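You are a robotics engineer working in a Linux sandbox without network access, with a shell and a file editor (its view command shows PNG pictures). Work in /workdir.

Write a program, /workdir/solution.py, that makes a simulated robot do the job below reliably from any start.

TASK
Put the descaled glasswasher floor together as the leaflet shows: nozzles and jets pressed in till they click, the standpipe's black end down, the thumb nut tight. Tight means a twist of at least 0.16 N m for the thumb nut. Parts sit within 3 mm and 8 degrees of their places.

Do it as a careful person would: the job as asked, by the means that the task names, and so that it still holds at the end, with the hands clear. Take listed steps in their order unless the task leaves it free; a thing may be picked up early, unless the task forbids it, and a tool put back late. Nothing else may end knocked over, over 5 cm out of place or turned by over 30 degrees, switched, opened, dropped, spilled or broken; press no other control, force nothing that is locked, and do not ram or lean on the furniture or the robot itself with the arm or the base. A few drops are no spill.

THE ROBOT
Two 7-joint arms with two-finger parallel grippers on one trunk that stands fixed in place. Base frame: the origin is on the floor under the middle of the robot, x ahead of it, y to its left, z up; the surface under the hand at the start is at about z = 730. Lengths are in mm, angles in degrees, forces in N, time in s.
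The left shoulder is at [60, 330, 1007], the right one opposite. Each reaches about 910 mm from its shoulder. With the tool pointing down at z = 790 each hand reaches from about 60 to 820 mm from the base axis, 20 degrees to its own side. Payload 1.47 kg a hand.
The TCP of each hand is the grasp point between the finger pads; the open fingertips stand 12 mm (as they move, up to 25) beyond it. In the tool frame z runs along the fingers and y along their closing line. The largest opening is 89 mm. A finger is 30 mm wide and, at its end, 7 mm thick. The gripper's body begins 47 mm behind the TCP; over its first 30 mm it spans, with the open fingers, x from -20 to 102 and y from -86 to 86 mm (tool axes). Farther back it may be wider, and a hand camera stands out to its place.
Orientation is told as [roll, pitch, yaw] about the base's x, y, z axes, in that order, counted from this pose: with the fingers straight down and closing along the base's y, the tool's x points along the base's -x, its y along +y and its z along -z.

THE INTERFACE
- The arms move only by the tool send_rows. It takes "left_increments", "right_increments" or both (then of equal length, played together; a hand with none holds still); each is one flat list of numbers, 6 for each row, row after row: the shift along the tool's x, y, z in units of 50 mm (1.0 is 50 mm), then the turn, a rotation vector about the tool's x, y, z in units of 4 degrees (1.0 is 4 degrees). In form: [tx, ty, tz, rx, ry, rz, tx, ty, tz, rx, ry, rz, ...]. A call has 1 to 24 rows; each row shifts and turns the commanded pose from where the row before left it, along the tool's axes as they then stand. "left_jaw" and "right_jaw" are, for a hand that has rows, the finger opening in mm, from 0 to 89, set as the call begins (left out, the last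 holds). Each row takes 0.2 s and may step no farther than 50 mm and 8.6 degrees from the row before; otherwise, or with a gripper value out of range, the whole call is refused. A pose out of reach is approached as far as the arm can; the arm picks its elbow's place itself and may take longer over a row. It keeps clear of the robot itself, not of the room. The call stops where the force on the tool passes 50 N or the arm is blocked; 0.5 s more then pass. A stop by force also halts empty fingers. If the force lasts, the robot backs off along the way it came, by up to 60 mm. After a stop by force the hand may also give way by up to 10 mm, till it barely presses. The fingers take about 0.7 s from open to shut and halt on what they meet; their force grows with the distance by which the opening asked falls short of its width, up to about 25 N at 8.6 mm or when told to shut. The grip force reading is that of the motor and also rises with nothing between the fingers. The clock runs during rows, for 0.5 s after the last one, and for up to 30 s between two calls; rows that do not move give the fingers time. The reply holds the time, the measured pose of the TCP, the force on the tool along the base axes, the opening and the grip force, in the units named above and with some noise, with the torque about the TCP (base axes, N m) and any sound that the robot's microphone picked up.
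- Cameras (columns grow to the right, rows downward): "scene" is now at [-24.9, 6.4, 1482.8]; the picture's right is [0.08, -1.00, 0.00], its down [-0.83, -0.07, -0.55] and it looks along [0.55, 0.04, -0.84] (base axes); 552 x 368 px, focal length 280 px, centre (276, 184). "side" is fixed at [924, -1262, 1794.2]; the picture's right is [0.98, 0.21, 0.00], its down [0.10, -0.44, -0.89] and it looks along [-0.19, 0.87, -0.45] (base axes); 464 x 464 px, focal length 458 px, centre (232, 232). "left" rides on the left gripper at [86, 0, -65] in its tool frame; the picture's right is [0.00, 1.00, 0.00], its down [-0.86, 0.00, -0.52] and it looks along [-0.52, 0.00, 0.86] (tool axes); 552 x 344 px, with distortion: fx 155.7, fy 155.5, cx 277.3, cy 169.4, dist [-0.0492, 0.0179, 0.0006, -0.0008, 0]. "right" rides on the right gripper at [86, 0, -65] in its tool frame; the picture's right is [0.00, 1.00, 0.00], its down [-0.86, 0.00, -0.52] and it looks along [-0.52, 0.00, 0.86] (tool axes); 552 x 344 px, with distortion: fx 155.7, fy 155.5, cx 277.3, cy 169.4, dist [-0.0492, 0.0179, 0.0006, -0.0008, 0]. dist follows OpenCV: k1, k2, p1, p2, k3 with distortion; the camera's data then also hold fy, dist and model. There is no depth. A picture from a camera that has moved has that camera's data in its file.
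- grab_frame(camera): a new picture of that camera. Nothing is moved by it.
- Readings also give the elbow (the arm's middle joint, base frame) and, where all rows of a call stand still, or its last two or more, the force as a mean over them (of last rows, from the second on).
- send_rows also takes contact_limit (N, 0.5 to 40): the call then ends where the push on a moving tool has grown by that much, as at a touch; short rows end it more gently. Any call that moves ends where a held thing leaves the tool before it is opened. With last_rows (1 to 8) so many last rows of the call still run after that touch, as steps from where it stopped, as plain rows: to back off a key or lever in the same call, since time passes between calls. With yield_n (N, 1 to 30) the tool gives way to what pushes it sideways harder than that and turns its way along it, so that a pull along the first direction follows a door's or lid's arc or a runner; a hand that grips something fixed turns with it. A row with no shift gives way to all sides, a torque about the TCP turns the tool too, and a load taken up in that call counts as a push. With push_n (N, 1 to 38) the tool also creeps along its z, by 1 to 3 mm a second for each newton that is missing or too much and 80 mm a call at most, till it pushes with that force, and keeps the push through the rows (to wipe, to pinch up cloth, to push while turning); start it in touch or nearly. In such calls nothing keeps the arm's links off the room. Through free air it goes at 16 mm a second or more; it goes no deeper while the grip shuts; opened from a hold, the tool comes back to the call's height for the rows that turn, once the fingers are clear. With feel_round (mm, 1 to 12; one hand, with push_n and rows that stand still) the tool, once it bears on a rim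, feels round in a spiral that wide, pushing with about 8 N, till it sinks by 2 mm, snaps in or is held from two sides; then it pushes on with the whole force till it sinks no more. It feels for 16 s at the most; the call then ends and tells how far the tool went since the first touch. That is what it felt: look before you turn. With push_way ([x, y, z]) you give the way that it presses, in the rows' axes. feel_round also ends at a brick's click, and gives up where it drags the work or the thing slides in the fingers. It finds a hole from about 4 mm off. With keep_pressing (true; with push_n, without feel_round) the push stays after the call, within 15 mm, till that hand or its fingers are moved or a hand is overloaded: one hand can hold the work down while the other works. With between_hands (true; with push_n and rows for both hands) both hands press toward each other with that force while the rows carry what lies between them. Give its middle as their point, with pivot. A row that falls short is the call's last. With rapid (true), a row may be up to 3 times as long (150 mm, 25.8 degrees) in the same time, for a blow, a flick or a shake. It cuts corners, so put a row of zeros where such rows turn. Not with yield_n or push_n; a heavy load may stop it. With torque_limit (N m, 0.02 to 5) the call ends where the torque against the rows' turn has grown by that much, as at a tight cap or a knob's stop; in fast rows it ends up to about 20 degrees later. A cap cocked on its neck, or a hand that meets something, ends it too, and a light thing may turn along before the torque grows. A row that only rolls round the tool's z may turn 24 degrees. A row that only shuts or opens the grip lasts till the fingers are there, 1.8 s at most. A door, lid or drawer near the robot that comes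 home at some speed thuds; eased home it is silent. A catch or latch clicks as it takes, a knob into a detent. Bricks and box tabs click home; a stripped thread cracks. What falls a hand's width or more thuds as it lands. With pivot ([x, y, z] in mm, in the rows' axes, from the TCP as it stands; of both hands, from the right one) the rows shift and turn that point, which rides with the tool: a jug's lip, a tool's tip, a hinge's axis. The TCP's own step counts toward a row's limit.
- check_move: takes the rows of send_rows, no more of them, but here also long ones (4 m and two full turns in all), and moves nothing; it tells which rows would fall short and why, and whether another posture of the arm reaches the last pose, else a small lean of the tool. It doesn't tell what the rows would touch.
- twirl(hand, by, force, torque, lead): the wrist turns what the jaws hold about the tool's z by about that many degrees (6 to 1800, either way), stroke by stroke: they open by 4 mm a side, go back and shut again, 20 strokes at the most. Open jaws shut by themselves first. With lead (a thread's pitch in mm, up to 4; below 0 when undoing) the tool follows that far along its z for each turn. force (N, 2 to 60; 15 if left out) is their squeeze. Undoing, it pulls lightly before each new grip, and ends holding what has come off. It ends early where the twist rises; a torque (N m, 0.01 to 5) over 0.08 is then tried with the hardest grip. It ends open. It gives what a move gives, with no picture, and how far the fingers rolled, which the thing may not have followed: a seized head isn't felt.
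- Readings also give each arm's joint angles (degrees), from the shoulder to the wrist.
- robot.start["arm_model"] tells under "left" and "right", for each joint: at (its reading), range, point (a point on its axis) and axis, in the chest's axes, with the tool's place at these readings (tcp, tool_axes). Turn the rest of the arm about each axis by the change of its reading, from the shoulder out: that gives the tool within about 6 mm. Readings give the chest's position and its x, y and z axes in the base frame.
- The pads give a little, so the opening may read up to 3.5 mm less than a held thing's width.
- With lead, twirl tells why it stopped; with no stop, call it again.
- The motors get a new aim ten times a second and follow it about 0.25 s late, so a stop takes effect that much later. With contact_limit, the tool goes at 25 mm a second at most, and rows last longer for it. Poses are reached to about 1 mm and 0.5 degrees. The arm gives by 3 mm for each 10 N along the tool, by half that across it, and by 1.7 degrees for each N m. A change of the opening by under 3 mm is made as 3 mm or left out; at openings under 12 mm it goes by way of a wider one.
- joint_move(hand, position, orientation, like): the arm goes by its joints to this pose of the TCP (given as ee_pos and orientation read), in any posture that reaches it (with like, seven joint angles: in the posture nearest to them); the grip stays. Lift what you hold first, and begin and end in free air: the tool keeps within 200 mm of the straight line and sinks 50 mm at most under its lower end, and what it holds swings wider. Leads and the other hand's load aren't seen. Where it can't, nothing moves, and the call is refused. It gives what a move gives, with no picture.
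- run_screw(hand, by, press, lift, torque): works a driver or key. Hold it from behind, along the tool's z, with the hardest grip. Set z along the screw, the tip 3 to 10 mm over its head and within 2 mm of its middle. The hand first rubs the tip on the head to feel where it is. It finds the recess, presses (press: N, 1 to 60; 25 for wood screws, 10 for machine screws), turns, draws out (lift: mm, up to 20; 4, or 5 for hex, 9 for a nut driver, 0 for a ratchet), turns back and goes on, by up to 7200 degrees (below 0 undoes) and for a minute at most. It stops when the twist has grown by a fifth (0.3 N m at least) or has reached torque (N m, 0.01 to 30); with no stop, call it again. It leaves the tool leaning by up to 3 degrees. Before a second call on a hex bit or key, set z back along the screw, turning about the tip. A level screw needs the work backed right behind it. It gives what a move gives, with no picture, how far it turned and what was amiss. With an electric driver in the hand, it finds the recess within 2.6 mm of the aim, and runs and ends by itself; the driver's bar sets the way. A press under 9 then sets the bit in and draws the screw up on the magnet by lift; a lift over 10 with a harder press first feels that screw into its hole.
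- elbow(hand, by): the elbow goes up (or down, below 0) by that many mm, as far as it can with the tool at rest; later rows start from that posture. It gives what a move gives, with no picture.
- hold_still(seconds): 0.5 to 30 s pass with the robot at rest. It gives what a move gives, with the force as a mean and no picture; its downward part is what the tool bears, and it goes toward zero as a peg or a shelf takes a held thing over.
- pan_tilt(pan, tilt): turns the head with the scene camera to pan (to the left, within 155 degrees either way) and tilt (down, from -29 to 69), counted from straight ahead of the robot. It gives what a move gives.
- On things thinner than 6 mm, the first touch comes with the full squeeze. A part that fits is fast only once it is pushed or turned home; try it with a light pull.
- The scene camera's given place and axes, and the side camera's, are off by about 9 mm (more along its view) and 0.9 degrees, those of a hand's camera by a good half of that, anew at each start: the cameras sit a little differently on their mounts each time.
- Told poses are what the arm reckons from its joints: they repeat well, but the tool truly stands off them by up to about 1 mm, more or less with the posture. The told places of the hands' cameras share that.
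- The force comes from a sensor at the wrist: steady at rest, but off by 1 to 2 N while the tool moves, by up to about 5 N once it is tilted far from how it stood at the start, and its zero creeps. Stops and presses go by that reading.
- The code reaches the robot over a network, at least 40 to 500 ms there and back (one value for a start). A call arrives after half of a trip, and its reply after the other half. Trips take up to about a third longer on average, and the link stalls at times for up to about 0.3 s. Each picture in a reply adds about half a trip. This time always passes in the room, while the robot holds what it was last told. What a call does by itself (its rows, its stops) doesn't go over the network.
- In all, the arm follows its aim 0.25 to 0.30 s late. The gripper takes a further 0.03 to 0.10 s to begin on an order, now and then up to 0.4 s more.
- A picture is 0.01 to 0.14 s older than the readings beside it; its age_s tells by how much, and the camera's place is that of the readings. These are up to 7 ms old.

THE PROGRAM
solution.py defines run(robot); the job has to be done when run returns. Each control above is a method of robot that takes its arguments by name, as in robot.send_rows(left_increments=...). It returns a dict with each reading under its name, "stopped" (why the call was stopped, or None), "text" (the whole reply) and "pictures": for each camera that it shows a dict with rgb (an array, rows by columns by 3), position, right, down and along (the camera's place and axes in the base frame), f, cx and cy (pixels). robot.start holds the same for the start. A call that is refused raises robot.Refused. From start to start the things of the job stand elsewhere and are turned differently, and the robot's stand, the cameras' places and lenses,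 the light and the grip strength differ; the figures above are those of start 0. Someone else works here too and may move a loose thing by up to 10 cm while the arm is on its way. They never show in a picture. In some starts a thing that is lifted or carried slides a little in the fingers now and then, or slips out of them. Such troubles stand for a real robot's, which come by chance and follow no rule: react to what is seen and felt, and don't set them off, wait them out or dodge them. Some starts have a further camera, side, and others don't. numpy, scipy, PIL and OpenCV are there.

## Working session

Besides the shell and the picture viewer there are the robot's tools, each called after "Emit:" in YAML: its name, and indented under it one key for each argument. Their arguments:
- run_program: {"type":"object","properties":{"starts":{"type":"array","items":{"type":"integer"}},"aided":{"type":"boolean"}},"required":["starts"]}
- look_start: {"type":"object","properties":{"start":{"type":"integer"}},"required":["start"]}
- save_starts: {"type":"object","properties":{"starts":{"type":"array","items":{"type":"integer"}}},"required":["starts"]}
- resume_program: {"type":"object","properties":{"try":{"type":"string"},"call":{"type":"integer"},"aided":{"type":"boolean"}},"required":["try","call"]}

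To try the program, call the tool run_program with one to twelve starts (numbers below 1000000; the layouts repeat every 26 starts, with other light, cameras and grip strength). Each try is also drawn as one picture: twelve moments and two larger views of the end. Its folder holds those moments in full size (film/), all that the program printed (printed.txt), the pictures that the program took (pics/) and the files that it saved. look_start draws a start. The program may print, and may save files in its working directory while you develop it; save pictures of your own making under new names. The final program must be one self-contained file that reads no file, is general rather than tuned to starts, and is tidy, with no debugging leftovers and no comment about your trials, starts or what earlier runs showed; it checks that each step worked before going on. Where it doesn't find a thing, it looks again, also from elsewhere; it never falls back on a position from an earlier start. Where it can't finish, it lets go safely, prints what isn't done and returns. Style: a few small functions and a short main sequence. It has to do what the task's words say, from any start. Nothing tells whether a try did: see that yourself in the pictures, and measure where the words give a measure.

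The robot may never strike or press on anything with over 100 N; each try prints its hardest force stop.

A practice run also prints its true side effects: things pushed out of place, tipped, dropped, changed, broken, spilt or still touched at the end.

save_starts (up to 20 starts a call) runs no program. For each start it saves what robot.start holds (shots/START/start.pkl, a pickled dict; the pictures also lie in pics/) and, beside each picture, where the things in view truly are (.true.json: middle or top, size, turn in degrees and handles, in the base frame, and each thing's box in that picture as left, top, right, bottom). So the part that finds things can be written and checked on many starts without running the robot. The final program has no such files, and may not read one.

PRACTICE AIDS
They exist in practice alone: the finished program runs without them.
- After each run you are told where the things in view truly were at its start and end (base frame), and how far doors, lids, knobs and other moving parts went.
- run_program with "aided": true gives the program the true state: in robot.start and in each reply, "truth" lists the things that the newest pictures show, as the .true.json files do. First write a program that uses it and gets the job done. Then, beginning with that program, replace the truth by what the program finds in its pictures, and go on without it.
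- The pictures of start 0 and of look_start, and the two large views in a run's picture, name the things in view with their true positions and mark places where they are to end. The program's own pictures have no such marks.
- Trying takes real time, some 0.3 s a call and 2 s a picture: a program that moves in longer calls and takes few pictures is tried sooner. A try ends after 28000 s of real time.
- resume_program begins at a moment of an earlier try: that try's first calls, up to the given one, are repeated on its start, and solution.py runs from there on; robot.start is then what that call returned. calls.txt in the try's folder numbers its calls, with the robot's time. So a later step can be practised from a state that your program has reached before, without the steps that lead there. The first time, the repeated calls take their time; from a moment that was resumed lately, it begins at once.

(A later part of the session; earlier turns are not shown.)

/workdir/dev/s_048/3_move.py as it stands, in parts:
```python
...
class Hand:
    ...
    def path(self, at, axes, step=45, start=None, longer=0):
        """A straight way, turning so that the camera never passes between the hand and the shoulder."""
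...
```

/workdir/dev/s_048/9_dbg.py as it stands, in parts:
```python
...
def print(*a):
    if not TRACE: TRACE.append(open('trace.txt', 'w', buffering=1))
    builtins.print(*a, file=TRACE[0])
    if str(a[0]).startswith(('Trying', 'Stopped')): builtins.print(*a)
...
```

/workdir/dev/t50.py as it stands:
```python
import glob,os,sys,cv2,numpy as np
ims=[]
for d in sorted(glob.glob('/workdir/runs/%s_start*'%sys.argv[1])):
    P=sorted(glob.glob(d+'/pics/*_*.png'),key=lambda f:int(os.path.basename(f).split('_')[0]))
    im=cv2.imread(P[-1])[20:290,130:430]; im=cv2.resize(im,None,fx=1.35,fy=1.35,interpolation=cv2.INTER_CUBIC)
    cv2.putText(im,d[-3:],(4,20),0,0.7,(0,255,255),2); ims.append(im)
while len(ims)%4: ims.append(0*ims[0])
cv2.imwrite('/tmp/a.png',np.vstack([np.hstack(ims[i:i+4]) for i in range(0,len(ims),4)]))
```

View /tmp/a.png

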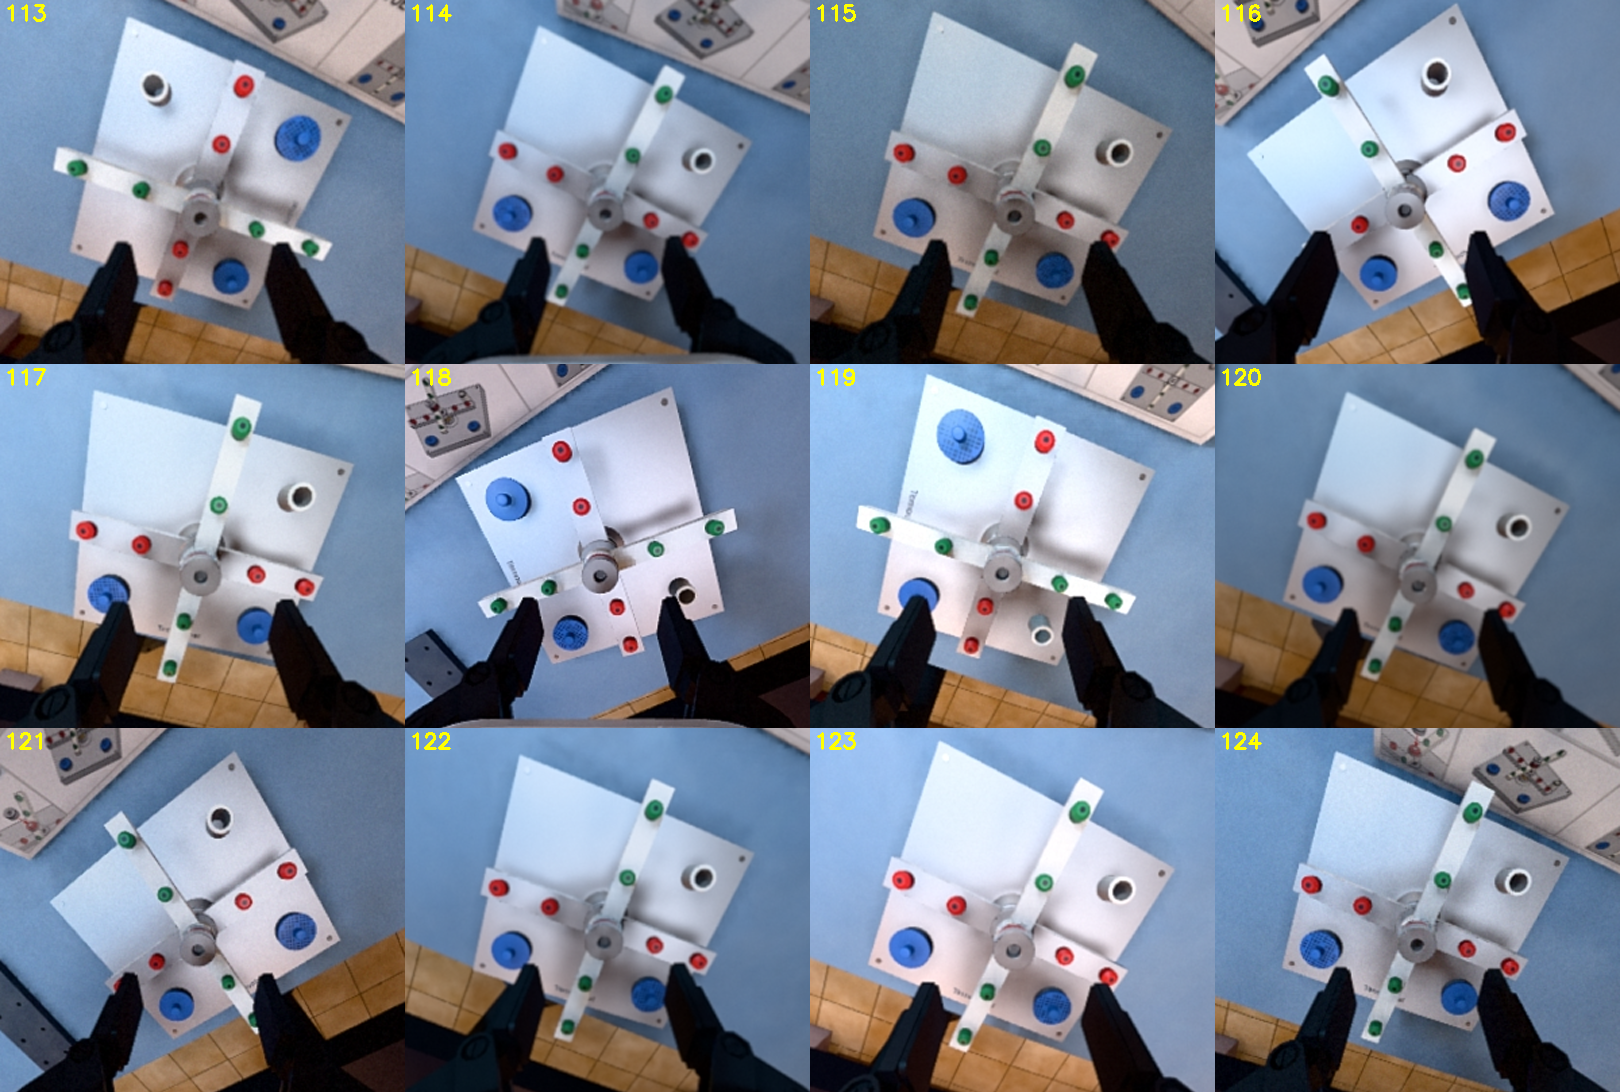

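Emit:
run_program:
  starts: [125,126,127,128,129,130,131,132,133,134,135,136]

```text
start 125: the program ran to its end; ended at 1530 s after 839 calls; force stops 0; side effects: none; picture: runs/049_start125/film.png
truly, at the start (base frame, mm): glasswasher floor middle [615.0, -150.0, 799.0], turned -90.0 degrees; filter cup middle [681.0, -545.0, 750.0], turned -1.0 degrees; strainer lid middle [522.0, -487.0, 741.0], turned 167.0 degrees; filter cup middle [543.0, -377.0, 750.0], turned -65.0 degrees; strainer lid middle [638.0, -399.0, 741.0], turned 80.0 degrees; standpipe middle [587.0, -684.0, 759.0], turned -1.0 degrees; bearing bush middle [667.0, -485.0, 737.0], turned -97.0 degrees; wash arm middle [557.0, 59.0, 739.0], turned -178.0 degrees; spacer middle [447.0, -334.0, 737.0], turned -29.0 degrees; rinse arm middle [615.0, 133.0, 738.0], turned 0.0 degrees; thrust washer middle [531.0, -597.0, 734.0], turned 134.0 degrees; wash nozzle middle [493.0, 349.0, 740.0], turned 149.0 degrees; wash nozzle middle [819.0, 178.0, 740.0], turned 7.0 degrees; wash nozzle middle [607.0, 322.0, 740.0], turned -62.0 degrees; rinse jet middle [593.0, 387.0, 737.0], turned 82.0 degrees; rinse jet middle [555.0, 177.0, 737.0], turned -162.0 degrees
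truly, at the end (base frame, mm): glasswasher floor middle [615.0, -150.0, 799.0], turned -90.0 degrees; filter cup middle [530.0, -50.0, 757.0], turned 43.0 degrees; strainer lid middle [530.0, -49.0, 781.0], turned -147.0 degrees; filter cup middle [530.0, -249.0, 757.0], turned -50.0 degrees; strainer lid middle [530.0, -250.0, 781.0], turned 95.0 degrees; standpipe middle [701.0, -240.0, 766.0], turned 44.0 degrees; bearing bush middle [615.0, -150.0, 792.0], turned -60.0 degrees; wash arm middle [615.0, -150.0, 809.0], turned -91.0 degrees; rinse arm middle [615.0, -150.0, 840.0], turned -1.0 degrees; rinse jet middle [670.0, -151.0, 847.0], turned 171.0 degrees; rinse jet middle [503.0, -147.0, 847.0], turned -173.0 degrees; rinse jet middle [560.0, -149.0, 847.0], turned -125.0 degrees; thumb nut middle [615.0, -150.0, 866.0], turned 97.0 degrees; player front shell middle [475.0, 646.0, 737.0], turned 0.0 degrees; nozzle holder middle [609.0, 237.0, 737.0], turned -91.0 degrees
Trying again: the fingers missed the jet

start 126: the program ran to its end; ended at 1303 s after 732 calls; force stops 0; side effects: none; picture: runs/049_start126/film.png
truly, at the start (base frame, mm): glasswasher floor middle [444.0, -74.0, 799.0], turned 93.0 degrees; filter cup middle [433.0, -302.0, 750.0], turned -166.0 degrees; strainer lid middle [542.0, -407.0, 741.0], turned 94.0 degrees; filter cup middle [296.0, -369.0, 750.0], turned -65.0 degrees; strainer lid middle [655.0, -240.0, 741.0], turned -148.0 degrees; standpipe middle [538.0, -325.0, 759.0], turned -26.0 degrees; bearing bush middle [386.0, -474.0, 737.0], turned 171.0 degrees; wash arm middle [559.0, 158.0, 739.0], turned -7.0 degrees; spacer middle [567.0, -556.0, 737.0], turned -56.0 degrees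; rinse arm middle [465.0, 233.0, 738.0], turned 0.0 degrees; thrust washer middle [623.0, -376.0, 734.0], turned -150.0 degrees; wash nozzle middle [575.0, 397.0, 740.0], turned -170.0 degrees; wash nozzle middle [292.0, 365.0, 740.0], turned -84.0 degrees; wash nozzle middle [314.0, 277.0, 740.0], turned -172.0 degrees; wash nozzle middle [571.0, 490.0, 740.0], turned -37.0 degrees; rinse jet middle [448.0, 494.0, 737.0], turned 30.0 degrees
truly, at the end (base frame, mm): glasswasher floor middle [444.0, -74.0, 799.0], turned 93.0 degrees; filter cup middle [535.0, -168.0, 757.0], turned -151.0 degrees; strainer lid middle [536.0, -168.0, 781.0], turned 124.0 degrees; filter cup middle [523.0, 32.0, 757.0], turned -5.0 degrees; strainer lid middle [523.0, 32.0, 781.0], turned -163.0 degrees; standpipe middle [354.0, 11.0, 766.0], turned 19.0 degrees; wash arm middle [444.0, -74.0, 809.0], turned -85.0 degrees; spacer middle [444.0, -73.0, 825.0], turned 6.0 degrees; rinse arm middle [444.0, -73.0, 840.0], turned 2.0 degrees; thrust washer middle [444.0, -73.0, 853.0], turned -135.0 degrees; wash nozzle middle [455.0, -188.0, 816.0], turned -29.0 degrees; wash nozzle middle [450.0, -133.0, 816.0], turned -130.0 degrees; wash nozzle middle [439.0, -14.0, 816.0], turned 146.0 degrees; wash nozzle middle [434.0, 41.0, 816.0], turned 135.0 degrees; rinse jet middle [499.0, -71.0, 847.0], turned 174.0 degrees; rinse jet middle [389.0, -75.0, 847.0], turned 172.0 degrees

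start 127: the program ran to its end; ended at 1459 s after 834 calls; force stops 0; side effects: none; picture: runs/049_start127/film.png
truly, at the start (base frame, mm): glasswasher floor middle [659.0, -38.0, 799.0], turned -89.0 degrees; filter cup middle [590.0, -267.0, 750.0], turned 12.0 degrees; strainer lid middle [731.0, -332.0, 741.0], turned -98.0 degrees; filter cup middle [518.0, -379.0, 750.0], turned 49.0 degrees; strainer lid middle [631.0, -541.0, 741.0], turned -27.0 degrees; standpipe middle [485.0, -505.0, 759.0], turned -103.0 degrees; bearing bush middle [714.0, -232.0, 737.0], turned -154.0 degrees; wash arm middle [579.0, 163.0, 739.0], turned 4.0 degrees; spacer middle [714.0, -490.0, 737.0], turned 121.0 degrees; rinse arm middle [615.0, 233.0, 738.0], turned 0.0 degrees; thrust washer middle [626.0, -342.0, 734.0], turned -170.0 degrees; wash nozzle middle [463.0, -30.0, 740.0], turned -52.0 degrees; wash nozzle middle [647.0, 274.0, 740.0], turned -81.0 degrees; rinse jet middle [451.0, 253.0, 737.0], turned 169.0 degrees; rinse jet middle [499.0, 414.0, 737.0], turned -30.0 degrees; thumb nut middle [634.0, -438.0, 738.0], turned -67.0 degrees
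truly, at the end (base frame, mm): glasswasher floor middle [659.0, -38.0, 799.0], turned -89.0 degrees; filter cup middle [572.0, 61.0, 757.0], turned 43.0 degrees; strainer lid middle [576.0, -139.0, 781.0], turned -82.0 degrees; filter cup middle [576.0, -139.0, 757.0], turned 62.0 degrees; strainer lid middle [572.0, 61.0, 781.0], turned 18.0 degrees; standpipe middle [746.0, -127.0, 766.0], turned -31.0 degrees; bearing bush middle [659.0, -38.0, 792.0], turned 168.0 degrees; wash arm middle [659.0, -38.0, 809.0], turned 92.0 degrees; spacer middle [659.0, -38.0, 825.0], turned 170.0 degrees; rinse arm middle [659.0, -39.0, 840.0], turned -1.0 degrees; thrust washer middle [659.0, -38.0, 853.0], turned -154.0 degrees; wash nozzle middle [662.0, -153.0, 816.0], turned -79.0 degrees; wash nozzle middle [661.0, -98.0, 816.0], turned -16.0 degrees; wash nozzle middle [657.0, 22.0, 816.0], turned 9.0 degrees; wash nozzle middle [656.0, 77.0, 816.0], turned -42.0 degrees; rinse jet middle [714.0, -40.0, 847.0], turned -168.0 degrees
Trying again: the standpipe is not where it was

start 128: the program ran to its end; ended at 1394 s after 780 calls; force stops 0; side effects: none; picture: runs/049_start128/film.png
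truly, at the start (base frame, mm): glasswasher floor middle [615.0, 45.0, 799.0], turned -91.0 degrees; filter cup middle [509.0, -350.0, 750.0], turned 85.0 degrees; strainer lid middle [595.0, -406.0, 741.0], turned 133.0 degrees; filter cup middle [488.0, -263.0, 750.0], turned -177.0 degrees; strainer lid middle [726.0, -424.0, 741.0], turned 99.0 degrees; standpipe middle [548.0, -282.0, 759.0], turned 87.0 degrees; bearing bush middle [700.0, -172.0, 737.0], turned -89.0 degrees; wash arm middle [623.0, 252.0, 739.0], turned -6.0 degrees; spacer middle [799.0, -287.0, 737.0], turned 9.0 degrees; rinse arm middle [636.0, 339.0, 738.0], turned 3.0 degrees; thrust washer middle [437.0, -111.0, 734.0], turned -151.0 degrees; wash nozzle middle [516.0, 517.0, 740.0], turned 178.0 degrees; wash nozzle middle [444.0, 292.0, 740.0], turned 138.0 degrees; wash nozzle middle [813.0, 446.0, 740.0], turned -137.0 degrees; wash nozzle middle [641.0, 562.0, 740.0], turned 159.0 degrees; rinse jet middle [446.0, 409.0, 737.0], turned 121.0 degrees
truly, at the end (base frame, mm): glasswasher floor middle [615.0, 45.0, 799.0], turned -91.0 degrees; filter cup middle [528.0, -53.0, 757.0], turned 114.0 degrees; strainer lid middle [529.0, -53.0, 781.0], turned 178.0 degrees; filter cup middle [533.0, 147.0, 757.0], turned -148.0 degrees; strainer lid middle [533.0, 147.0, 781.0], turned 159.0 degrees; standpipe middle [698.0, -48.0, 766.0], turned 116.0 degrees; bearing bush middle [615.0, 45.0, 792.0], turned -78.0 degrees; wash arm middle [615.0, 45.0, 809.0], turned -90.0 degrees; spacer middle [615.0, 45.0, 825.0], turned 43.0 degrees; rinse arm middle [615.0, 44.0, 840.0], turned -2.0 degrees; thrust washer middle [615.0, 45.0, 853.0], turned 178.0 degrees; wash nozzle middle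 [616.0, 105.0, 816.0], turned 147.0 degrees; wash nozzle middle [616.0, 160.0, 816.0], turned 137.0 degrees; wash nozzle middle [615.0, -15.0, 816.0], turned -150.0 degrees; wash nozzle middle [615.0, -70.0, 816.0], turned 160.0 degrees; rinse jet middle [670.0, 42.0, 847.0], turned -171.0 degrees

start 129: the program ran to its end; ended at 1376 s after 783 calls; force stops 0; side effects: none; picture: runs/049_start129/film.png
truly, at the start (base frame, mm): glasswasher floor middle [564.0, -84.0, 799.0], turned 94.0 degrees; filter cup middle [483.0, -337.0, 750.0], turned -96.0 degrees; strainer lid middle [613.0, -332.0, 741.0], turned 138.0 degrees; filter cup middle [481.0, -544.0, 750.0], turned -33.0 degrees; strainer lid middle [594.0, -504.0, 741.0], turned -154.0 degrees; standpipe middle [520.0, -461.0, 759.0], turned 146.0 degrees; bearing bush middle [785.0, -195.0, 737.0], turned 165.0 degrees; wash arm middle [563.0, 146.0, 739.0], turned -5.0 degrees; spacer middle [697.0, -308.0, 737.0], turned -178.0 degrees; rinse arm middle [754.0, 237.0, 738.0], turned -172.0 degrees; thrust washer middle [450.0, -452.0, 734.0], turned -24.0 degrees; wash nozzle middle [441.0, 313.0, 740.0], turned -65.0 degrees; wash nozzle middle [677.0, 475.0, 740.0], turned 61.0 degrees; wash nozzle middle [623.0, 419.0, 740.0], turned 91.0 degrees; wash nozzle middle [784.0, 361.0, 740.0], turned 135.0 degrees; rinse jet middle [468.0, 411.0, 737.0], turned 168.0 degrees
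truly, at the end (base frame, mm): glasswasher floor middle [564.0, -84.0, 799.0], turned 94.0 degrees; filter cup middle [656.0, -178.0, 757.0], turned -81.0 degrees; strainer lid middle [656.0, -178.0, 781.0], turned 153.0 degrees; filter cup middle [643.0, 22.0, 757.0], turned 27.0 degrees; strainer lid middle [642.0, 22.0, 781.0], turned -110.0 degrees; standpipe middle [474.0, 0.0, 766.0], turned -153.0 degrees; bearing bush middle [564.0, -84.0, 792.0], turned -165.0 degrees; wash arm middle [564.0, -83.0, 809.0], turned -87.0 degrees; spacer middle [564.0, -84.0, 825.0], turned -143.0 degrees; rinse arm middle [564.0, -84.0, 840.0], turned -177.0 degrees; thrust washer middle [565.0, -83.0, 853.0], turned 5.0 degrees; wash nozzle middle [561.0, -23.0, 816.0], turned -63.0 degrees; wash nozzle middle [567.0, -143.0, 816.0], turned 67.0 degrees; wash nozzle middle [570.0, -198.0, 816.0], turned 138.0 degrees; rinse jet middle [676.0, -79.0, 847.0], turned 161.0 degrees; rinse jet middle [453.0, -90.0, 847.0], turned 147.0 degrees

start 130: the program ran to its end; ended at 1578 s after 817 calls; force stops 0; side effects: none; picture: runs/049_start130/film.png
truly, at the start (base frame, mm): glasswasher floor middle [465.0, 50.0, 799.0], turned -90.0 degrees; filter cup middle [341.0, -155.0, 750.0], turned -20.0 degrees; strainer lid middle [313.0, -319.0, 741.0], turned 163.0 degrees; filter cup middle [644.0, -157.0, 750.0], turned -60.0 degrees; strainer lid middle [592.0, -375.0, 741.0], turned 153.0 degrees; standpipe middle [507.0, -170.0, 759.0], turned 11.0 degrees; bearing bush middle [663.0, -34.0, 737.0], turned 78.0 degrees; wash arm middle [472.0, 266.0, 739.0], turned -3.0 degrees; spacer middle [399.0, -237.0, 737.0], turned 19.0 degrees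; rinse arm middle [482.0, 343.0, 738.0], turned 1.0 degrees; thrust washer middle [622.0, -298.0, 734.0], turned -62.0 degrees; wash nozzle middle [440.0, 533.0, 740.0], turned 162.0 degrees; wash nozzle middle [619.0, 470.0, 740.0], turned 173.0 degrees; wash nozzle middle [310.0, 503.0, 740.0], turned -26.0 degrees; wash nozzle middle [597.0, 524.0, 740.0], turned -41.0 degrees; rinse jet middle [314.0, 362.0, 737.0], turned -102.0 degrees
truly, at the end (base frame, mm): glasswasher floor middle [398.0, 59.0, 799.0], turned -90.0 degrees; filter cup middle [312.0, 159.0, 757.0], turned 11.0 degrees; strainer lid middle [312.0, 159.0, 781.0], turned -137.0 degrees; filter cup middle [312.0, -41.0, 757.0], turned -31.0 degrees; strainer lid middle [312.0, -41.0, 781.0], turned -162.0 degrees; standpipe middle [483.0, -31.0, 766.0], turned 26.0 degrees; bearing bush middle [397.0, 59.0, 792.0], turned 55.0 degrees; wash arm middle [397.0, 59.0, 809.0], turned -89.0 degrees; spacer middle [397.0, 58.0, 825.0], turned 51.0 degrees; rinse arm middle [398.0, 59.0, 840.0], turned -1.0 degrees; thrust washer middle [397.0, 58.0, 853.0], turned 13.0 degrees; wash nozzle middle [395.0, 174.0, 816.0], turned -45.0 degrees; wash nozzle middle [396.0, 119.0, 816.0], turned -68.0 degrees; wash nozzle middle [398.0, -1.0, 816.0], turned 80.0 degrees; wash nozzle middle [399.0, -56.0, 816.0], turned 125.0 degrees; rinse jet middle [453.0, 58.0, 847.0], turned -174.0 degrees

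start 131: the program ran to its end; ended at 1405 s after 820 calls; force stops 0; side effects: none; picture: runs/049_start131/film.png
truly, at the start (base frame, mm): glasswasher floor middle [615.0, 50.0, 799.0], turned -90.0 degrees; filter cup middle [512.0, -177.0, 750.0], turned 142.0 degrees; strainer lid middle [747.0, -227.0, 741.0], turned 22.0 degrees; filter cup middle [601.0, -165.0, 750.0], turned 7.0 degrees; strainer lid middle [638.0, -349.0, 741.0], turned 43.0 degrees; standpipe middle [675.0, -452.0, 759.0], turned 82.0 degrees; bearing bush middle [432.0, -98.0, 737.0], turned -155.0 degrees; wash arm middle [576.0, 264.0, 739.0], turned -2.0 degrees; spacer middle [774.0, -134.0, 737.0], turned 13.0 degrees; rinse arm middle [615.0, 333.0, 738.0], turned 0.0 degrees; thrust washer middle [763.0, -425.0, 734.0], turned 155.0 degrees; wash nozzle middle [488.0, 517.0, 740.0], turned 75.0 degrees; wash nozzle middle [744.0, 542.0, 740.0], turned 85.0 degrees; wash nozzle middle [766.0, 452.0, 740.0], turned 18.0 degrees; rinse jet middle [533.0, 499.0, 737.0], turned 126.0 degrees; rinse jet middle [621.0, 571.0, 737.0], turned 35.0 degrees
truly, at the end (base frame, mm): glasswasher floor middle [615.0, 50.0, 799.0], turned -90.0 degrees; filter cup middle [530.0, 151.0, 757.0], turned 172.0 degrees; strainer lid middle [530.0, 151.0, 781.0], turned 52.0 degrees; filter cup middle [530.0, -50.0, 757.0], turned 20.0 degrees; strainer lid middle [530.0, -49.0, 781.0], turned 73.0 degrees; standpipe middle [700.0, -41.0, 766.0], turned 129.0 degrees; wash arm middle [615.0, 50.0, 809.0], turned -89.0 degrees; rinse arm middle [615.0, 49.0, 840.0], turned -1.0 degrees; wash nozzle middle [615.0, 110.0, 816.0], turned -116.0 degrees; wash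 nozzle middle [616.0, -10.0, 816.0], turned 124.0 degrees; wash nozzle middle [617.0, -65.0, 816.0], turned 71.0 degrees; wash nozzle middle [614.0, 165.0, 816.0], turned 3.0 degrees; rinse jet middle [560.0, 51.0, 847.0], turned -173.0 degrees; rinse jet middle [727.0, 47.0, 847.0], turned -170.0 degrees; rinse jet middle [503.0, 52.0, 847.0], turned 178.0 degrees; rinse jet middle [670.0, 48.0, 847.0], turned 157.0 degrees
Trying again: the nozzle slipped out of the fingers

start 132: the program ran to its end; ended at 1993 s after 929 calls; force stops 0; side effects: none; picture: runs/049_start132/film.png
truly, at the start (base frame, mm): glasswasher floor middle [658.0, -9.0, 799.0], turned -88.0 degrees; filter cup middle [711.0, -441.0, 750.0], turned -69.0 degrees; strainer lid middle [594.0, -459.0, 741.0], turned 148.0 degrees; filter cup middle [568.0, -237.0, 750.0], turned -72.0 degrees; strainer lid middle [461.0, -260.0, 741.0], turned -17.0 degrees; standpipe middle [559.0, -314.0, 759.0], turned -46.0 degrees; bearing bush middle [667.0, -214.0, 737.0], turned 113.0 degrees; wash arm middle [626.0, 205.0, 739.0], turned -1.0 degrees; spacer middle [830.0, -349.0, 737.0], turned 104.0 degrees; rinse arm middle [578.0, 268.0, 738.0], turned 2.0 degrees; thrust washer middle [736.0, -327.0, 734.0], turned -2.0 degrees; wash nozzle middle [670.0, 553.0, 740.0], turned 103.0 degrees; wash nozzle middle [593.0, 494.0, 740.0], turned 118.0 degrees; wash nozzle middle [790.0, 294.0, 740.0], turned 171.0 degrees; wash nozzle middle [639.0, 481.0, 740.0], turned 140.0 degrees; rinse jet middle [464.0, 361.0, 737.0], turned -98.0 degrees
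truly, at the end (base frame, mm): glasswasher floor middle [658.0, -9.0, 799.0], turned -88.0 degrees; filter cup middle [578.0, -112.0, 757.0], turned -23.0 degrees; strainer lid middle [569.0, 87.0, 781.0], turned -152.0 degrees; filter cup middle [569.0, 88.0, 757.0], turned -42.0 degrees; strainer lid middle [578.0, -112.0, 781.0], turned -2.0 degrees; standpipe middle [748.0, -96.0, 766.0], turned -30.0 degrees; bearing bush middle [658.0, -9.0, 792.0], turned 150.0 degrees; wash arm middle [659.0, -9.0, 809.0], turned 92.0 degrees; spacer middle [658.0, -9.0, 825.0], turned 137.0 degrees; rinse arm middle [658.0, -10.0, 840.0], turned 2.0 degrees; thrust washer middle [658.0, -10.0, 853.0], turned 32.0 degrees; wash nozzle middle [662.0, -124.0, 816.0], turned 82.0 degrees; wash nozzle middle [657.0, 51.0, 816.0], turned 82.0 degrees; wash nozzle middle [661.0, -69.0, 816.0], turned 158.0 degrees; rinse jet middle [770.0, -6.0, 847.0], turned 154.0 degrees; rinse jet middle [603.0, -11.0, 847.0], turned 178.0 degrees
Trying again: the wash arm slipped out of the fingers
Trying again: the nozzle slipped out of the fingers

start 133: the program ran to its end; ended at 1429 s after 760 calls; force stops 0; side effects: none; picture: runs/049_start133/film.png
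truly, at the start (base frame, mm): glasswasher floor middle [515.0, 79.0, 799.0], turned 0.0 degrees; filter cup middle [494.0, -257.0, 750.0], turned -118.0 degrees; strainer lid middle [577.0, -371.0, 741.0], turned 176.0 degrees; filter cup middle [487.0, -357.0, 750.0], turned 11.0 degrees; strainer lid middle [503.0, -151.0, 741.0], turned -75.0 degrees; standpipe middle [421.0, -348.0, 759.0], turned 87.0 degrees; bearing bush middle [605.0, -198.0, 737.0], turned -9.0 degrees; wash arm middle [739.0, 150.0, 739.0], turned -84.0 degrees; spacer middle [429.0, -166.0, 737.0], turned 108.0 degrees; rinse arm middle [527.0, 295.0, 738.0], turned 0.0 degrees; thrust washer middle [491.0, -424.0, 734.0], turned 162.0 degrees; wash nozzle middle [472.0, 354.0, 740.0], turned -123.0 degrees; wash nozzle middle [623.0, 365.0, 740.0], turned 92.0 degrees; wash nozzle middle [727.0, 528.0, 740.0], turned 34.0 degrees; rinse jet middle [572.0, 540.0, 737.0], turned 46.0 degrees; rinse jet middle [431.0, 535.0, 737.0], turned -124.0 degrees
truly, at the end (base frame, mm): glasswasher floor middle [515.0, 79.0, 799.0], turned 0.0 degrees; filter cup middle [415.0, -6.0, 757.0], turned -89.0 degrees; strainer lid middle [616.0, -4.0, 781.0], turned -154.0 degrees; filter cup middle [615.0, -4.0, 757.0], turned 41.0 degrees; strainer lid middle [414.0, -6.0, 781.0], turned -45.0 degrees; standpipe middle [605.0, 165.0, 766.0], turned 161.0 degrees; bearing bush middle [514.0, 79.0, 792.0], turned 26.0 degrees; wash arm middle [515.0, 80.0, 809.0], turned -1.0 degrees; rinse arm middle [514.0, 79.0, 840.0], turned -89.0 degrees; thrust washer middle [515.0, 79.0, 853.0], turned -153.0 degrees; wash nozzle middle [455.0, 81.0, 816.0], turned -65.0 degrees; wash nozzle middle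 [575.0, 79.0, 816.0], turned -119.0 degrees; wash nozzle middle [630.0, 77.0, 816.0], turned 101.0 degrees; wash nozzle middle [400.0, 83.0, 816.0], turned 107.0 degrees; rinse jet middle [513.0, 191.0, 847.0], turned 94.0 degrees; rinse jet middle [514.0, 134.0, 847.0], turned 91.0 degrees

start 134: the program ran to its end; ended at 1528 s after 870 calls; force stops 0; side effects: none; picture: runs/049_start134/film.png
truly, at the start (base frame, mm): glasswasher floor middle [550.0, -41.0, 799.0], turned -89.0 degrees; filter cup middle [623.0, -343.0, 750.0], turned 109.0 degrees; strainer lid middle [726.0, -505.0, 741.0], turned 150.0 degrees; filter cup middle [569.0, -260.0, 750.0], turned 9.0 degrees; strainer lid middle [519.0, -521.0, 741.0], turned -102.0 degrees; standpipe middle [791.0, -425.0, 759.0], turned 8.0 degrees; bearing bush middle [441.0, -266.0, 737.0], turned 180.0 degrees; wash arm middle [536.0, 159.0, 739.0], turned 1.0 degrees; spacer middle [471.0, -422.0, 737.0], turned 119.0 degrees; rinse arm middle [565.0, 233.0, 738.0], turned 0.0 degrees; thrust washer middle [588.0, -414.0, 734.0], turned 11.0 degrees; wash nozzle middle [401.0, 275.0, 740.0], turned -114.0 degrees; wash nozzle middle [366.0, 54.0, 740.0], turned -33.0 degrees; rinse jet middle [527.0, 435.0, 737.0], turned -121.0 degrees; rinse jet middle [410.0, 369.0, 737.0], turned -33.0 degrees; thumb nut middle [434.0, -533.0, 738.0], turned 0.0 degrees
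truly, at the end (base frame, mm): glasswasher floor middle [550.0, -40.0, 799.0], turned -89.0 degrees; filter cup middle [463.0, 58.0, 757.0], turned 153.0 degrees; strainer lid middle [467.0, -142.0, 781.0], turned -165.0 degrees; filter cup middle [467.0, -142.0, 757.0], turned 24.0 degrees; strainer lid middle [463.0, 58.0, 781.0], turned -27.0 degrees; standpipe middle [636.0, -128.0, 766.0], turned 8.0 degrees; wash arm middle [549.0, -40.0, 809.0], turned -90.0 degrees; spacer middle [549.0, -41.0, 825.0], turned 125.0 degrees; rinse arm middle [549.0, -40.0, 840.0], turned 0.0 degrees; thrust washer middle [549.0, -40.0, 853.0], turned 40.0 degrees; wash nozzle middle [549.0, -155.0, 816.0], turned -97.0 degrees; wash nozzle middle [549.0, 75.0, 816.0], turned -18.0 degrees; wash nozzle middle [549.0, -100.0, 816.0], turned -38.0 degrees; wash nozzle middle [549.0, 20.0, 816.0], turned -47.0 degrees; rinse jet middle [604.0, -40.0, 847.0], turned -168.0 degrees; rinse jet middle [661.0, -40.0, 847.0], turned -174.0 degrees
Trying again: the spacer slipped out of the fingers
Trying again: the thumb nut does not go down

start 135: the program ran to its end; ended at 1280 s after 801 calls; force stops 0; side effects: none; picture: runs/049_start135/film.png
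truly, at the start (base frame, mm): glasswasher floor middle [638.0, 43.0, 799.0], turned -90.0 degrees; filter cup middle [732.0, -188.0, 750.0], turned -73.0 degrees; strainer lid middle [650.0, -338.0, 741.0], turned 165.0 degrees; filter cup middle [482.0, -294.0, 750.0], turned -86.0 degrees; strainer lid middle [849.0, -233.0, 741.0], turned -170.0 degrees; standpipe middle [555.0, -198.0, 759.0], turned 13.0 degrees; bearing bush middle [616.0, -223.0, 737.0], turned -143.0 degrees; wash arm middle [609.0, 265.0, 739.0], turned -4.0 degrees; spacer middle [713.0, -370.0, 737.0], turned -71.0 degrees; rinse arm middle [633.0, 348.0, 738.0], turned -2.0 degrees; thrust washer middle [462.0, -162.0, 734.0], turned -51.0 degrees; wash nozzle middle [448.0, 524.0, 740.0], turned 121.0 degrees; wash nozzle middle [458.0, 371.0, 740.0], turned 170.0 degrees; wash nozzle middle [539.0, 551.0, 740.0], turned 40.0 degrees; wash nozzle middle [786.0, 569.0, 740.0], turned 30.0 degrees; rinse jet middle [455.0, 433.0, 737.0], turned 155.0 degrees
truly, at the end (base frame, mm): glasswasher floor middle [638.0, 43.0, 799.0], turned -90.0 degrees; filter cup middle [554.0, 144.0, 757.0], turned -43.0 degrees; strainer lid middle [552.0, -57.0, 781.0], turned -165.0 degrees; filter cup middle [553.0, -57.0, 757.0], turned -56.0 degrees; strainer lid middle [554.0, 144.0, 781.0], turned -155.0 degrees; standpipe middle [723.0, -47.0, 766.0], turned 28.0 degrees; wash arm middle [638.0, 44.0, 809.0], turned -90.0 degrees; rinse arm middle [639.0, 43.0, 840.0], turned -3.0 degrees; wash nozzle middle [638.0, 159.0, 816.0], turned 91.0 degrees; wash nozzle middle [638.0, 104.0, 816.0], turned 168.0 degrees; wash nozzle middle [639.0, -71.0, 816.0], turned 11.0 degrees; wash nozzle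 middle [638.0, -16.0, 817.0], turned 15.0 degrees; rinse jet middle [527.0, 48.0, 847.0], turned 164.0 degrees; rinse jet middle [693.0, 40.0, 847.0], turned 154.0 degrees; rinse jet middle [750.0, 38.0, 847.0], turned -178.0 degrees; rinse jet middle [584.0, 45.0, 847.0], turned 171.0 degrees

start 136: the program ran to its end; ended at 1440 s after 810 calls; force stops 0; side effects: none; picture: runs/049_start136/film.png
truly, at the start (base frame, mm): glasswasher floor middle [503.0, 5.0, 799.0], turned 3.0 degrees; filter cup middle [492.0, -470.0, 750.0], turned 176.0 degrees; strainer lid middle [440.0, -342.0, 741.0], turned 145.0 degrees; filter cup middle [649.0, -256.0, 750.0], turned 133.0 degrees; strainer lid middle [729.0, -385.0, 741.0], turned -150.0 degrees; standpipe middle [453.0, -234.0, 759.0], turned 59.0 degrees; bearing bush middle [375.0, -245.0, 737.0], turned -156.0 degrees; wash arm middle [544.0, 206.0, 739.0], turned 6.0 degrees; spacer middle [666.0, -185.0, 737.0], turned -177.0 degrees; rinse arm middle [509.0, 278.0, 738.0], turned 0.0 degrees; thrust washer middle [356.0, -364.0, 734.0], turned -50.0 degrees; wash nozzle middle [452.0, 470.0, 740.0], turned 66.0 degrees; wash nozzle middle [721.0, 458.0, 740.0], turned 179.0 degrees; wash nozzle middle [499.0, 322.0, 740.0], turned -82.0 degrees; wash nozzle middle [502.0, 502.0, 740.0], turned 101.0 degrees; rinse jet middle [328.0, 412.0, 737.0], turned -153.0 degrees
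truly, at the end (base frame, mm): glasswasher floor middle [503.0, 5.0, 799.0], turned 3.0 degrees; filter cup middle [608.0, -76.0, 757.0], turned -137.0 degrees; strainer lid middle [608.0, -76.0, 781.0], turned 174.0 degrees; filter cup middle [408.0, -85.0, 757.0], turned 164.0 degrees; strainer lid middle [408.0, -85.0, 781.0], turned -121.0 degrees; standpipe middle [590.0, 94.0, 766.0], turned 89.0 degrees; bearing bush middle [503.0, 4.0, 792.0], turned -119.0 degrees; wash arm middle [503.0, 5.0, 809.0], turned 1.0 degrees; spacer middle [503.0, 5.0, 825.0], turned 176.0 degrees; rinse arm middle [503.0, 5.0, 840.0], turned -86.0 degrees; thrust washer middle [503.0, 5.0, 853.0], turned -2.0 degrees; wash nozzle middle [443.0, 4.0, 816.0], turned 129.0 degrees; wash nozzle middle [388.0, 2.0, 816.0], turned -104.0 degrees; wash nozzle middle [563.0, 7.0, 816.0], turned 99.0 degrees; wash nozzle middle [618.0, 8.0, 816.0], turned 178.0 degrees; rinse jet middle [507.0, -50.0, 847.0], turned 106.0 degrees
Trying again: the wash arm is not where it was
```

```bash
cd /workdir/dev; python3 t50.py 049; python3 - <<'E'
import glob,json,os
# where the hand cameras looked at the plate in the first minutes of start 130, against the film's moments
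print(sorted(os.listdir('/workdir/runs/049_start130/film')))
import cv2,numpy as np
F=sorted(glob.glob('/workdir/runs/049_start130/film/*.png'))
ims=[cv2.resize(cv2.imread(f),(440,330)) for f in F[:4]]
for im,f in zip(ims,F): cv2.putText(im,os.path.basename(f),(4,20),0,0.7,(0,255,255),2)
cv2.imwrite('/tmp/b.png',np.hstack(ims))
E
```

```text
['00_0s.png', '01_33s.png', '02_82s.png', '03_140s.png', '04_258s.png', '05_354s.png', '06_557s.png', '07_766s.png', '08_944s.png', '09_1104s.png', '10_1361s.png', '11_1578s.png']
```

View /tmp/a.png

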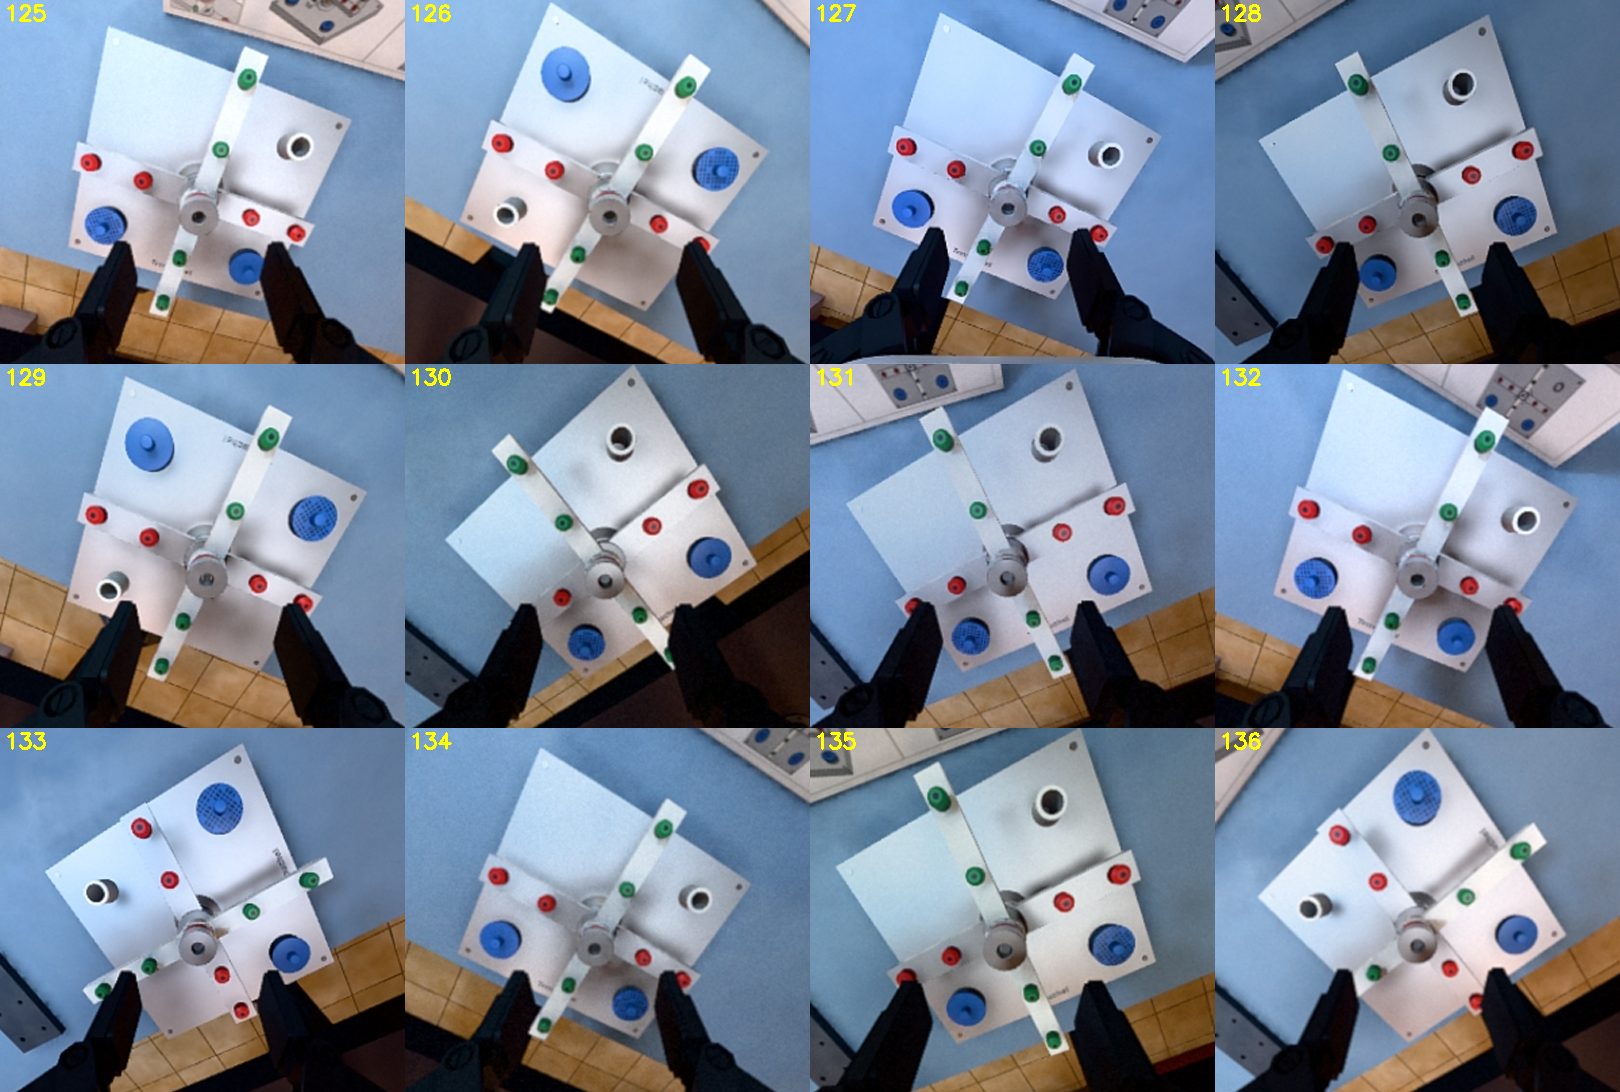

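View /tmp/b.png

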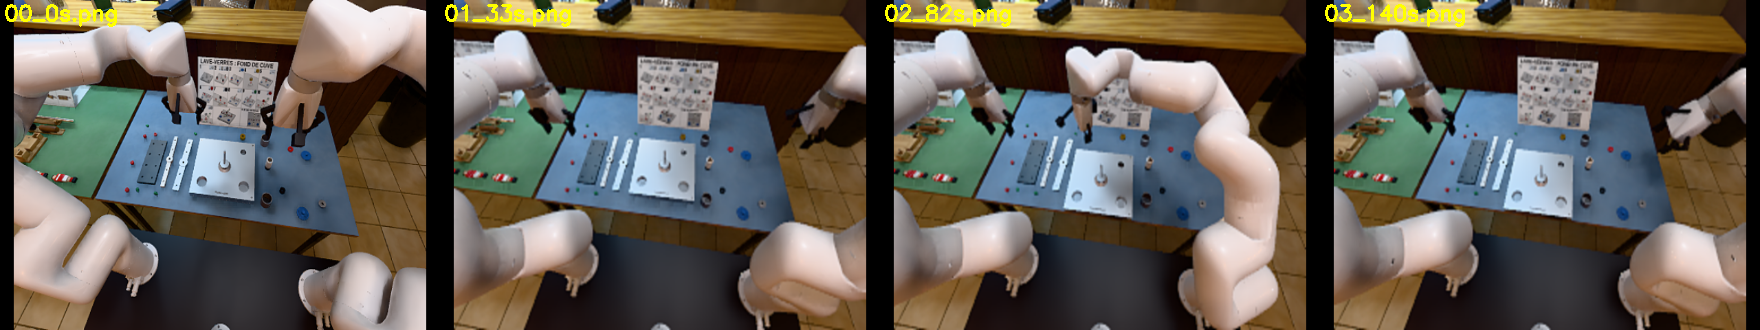

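```bash
cd /workdir; cmp solution.py runs/048_start113/solution.py && cmp solution.py runs/049_start136/solution.py && echo same; python3 dev/lint.py solution.py; cat runs/04[89]_start*/printed.txt | sed -E 's/the (filter cup|strainer lid|nozzle|jet|standpipe|wash arm|spacer|thumb nut)/X/' | sort | uniq -c; grep -l slipped runs/04[89]_start*/printed.txt | wc -l
```

```text
same
undefined set()
uncalled run
globals unused set()
attrs unused set()
1346 lines; longest [129, 129, 128, 128, 128, 128, 128, 128] 0
      2 Trying again: X does not go down
      8 Trying again: X is not where it was
      4 Trying again: X slipped out of the fingers
      3 Trying again: the fingers missed X
3
```

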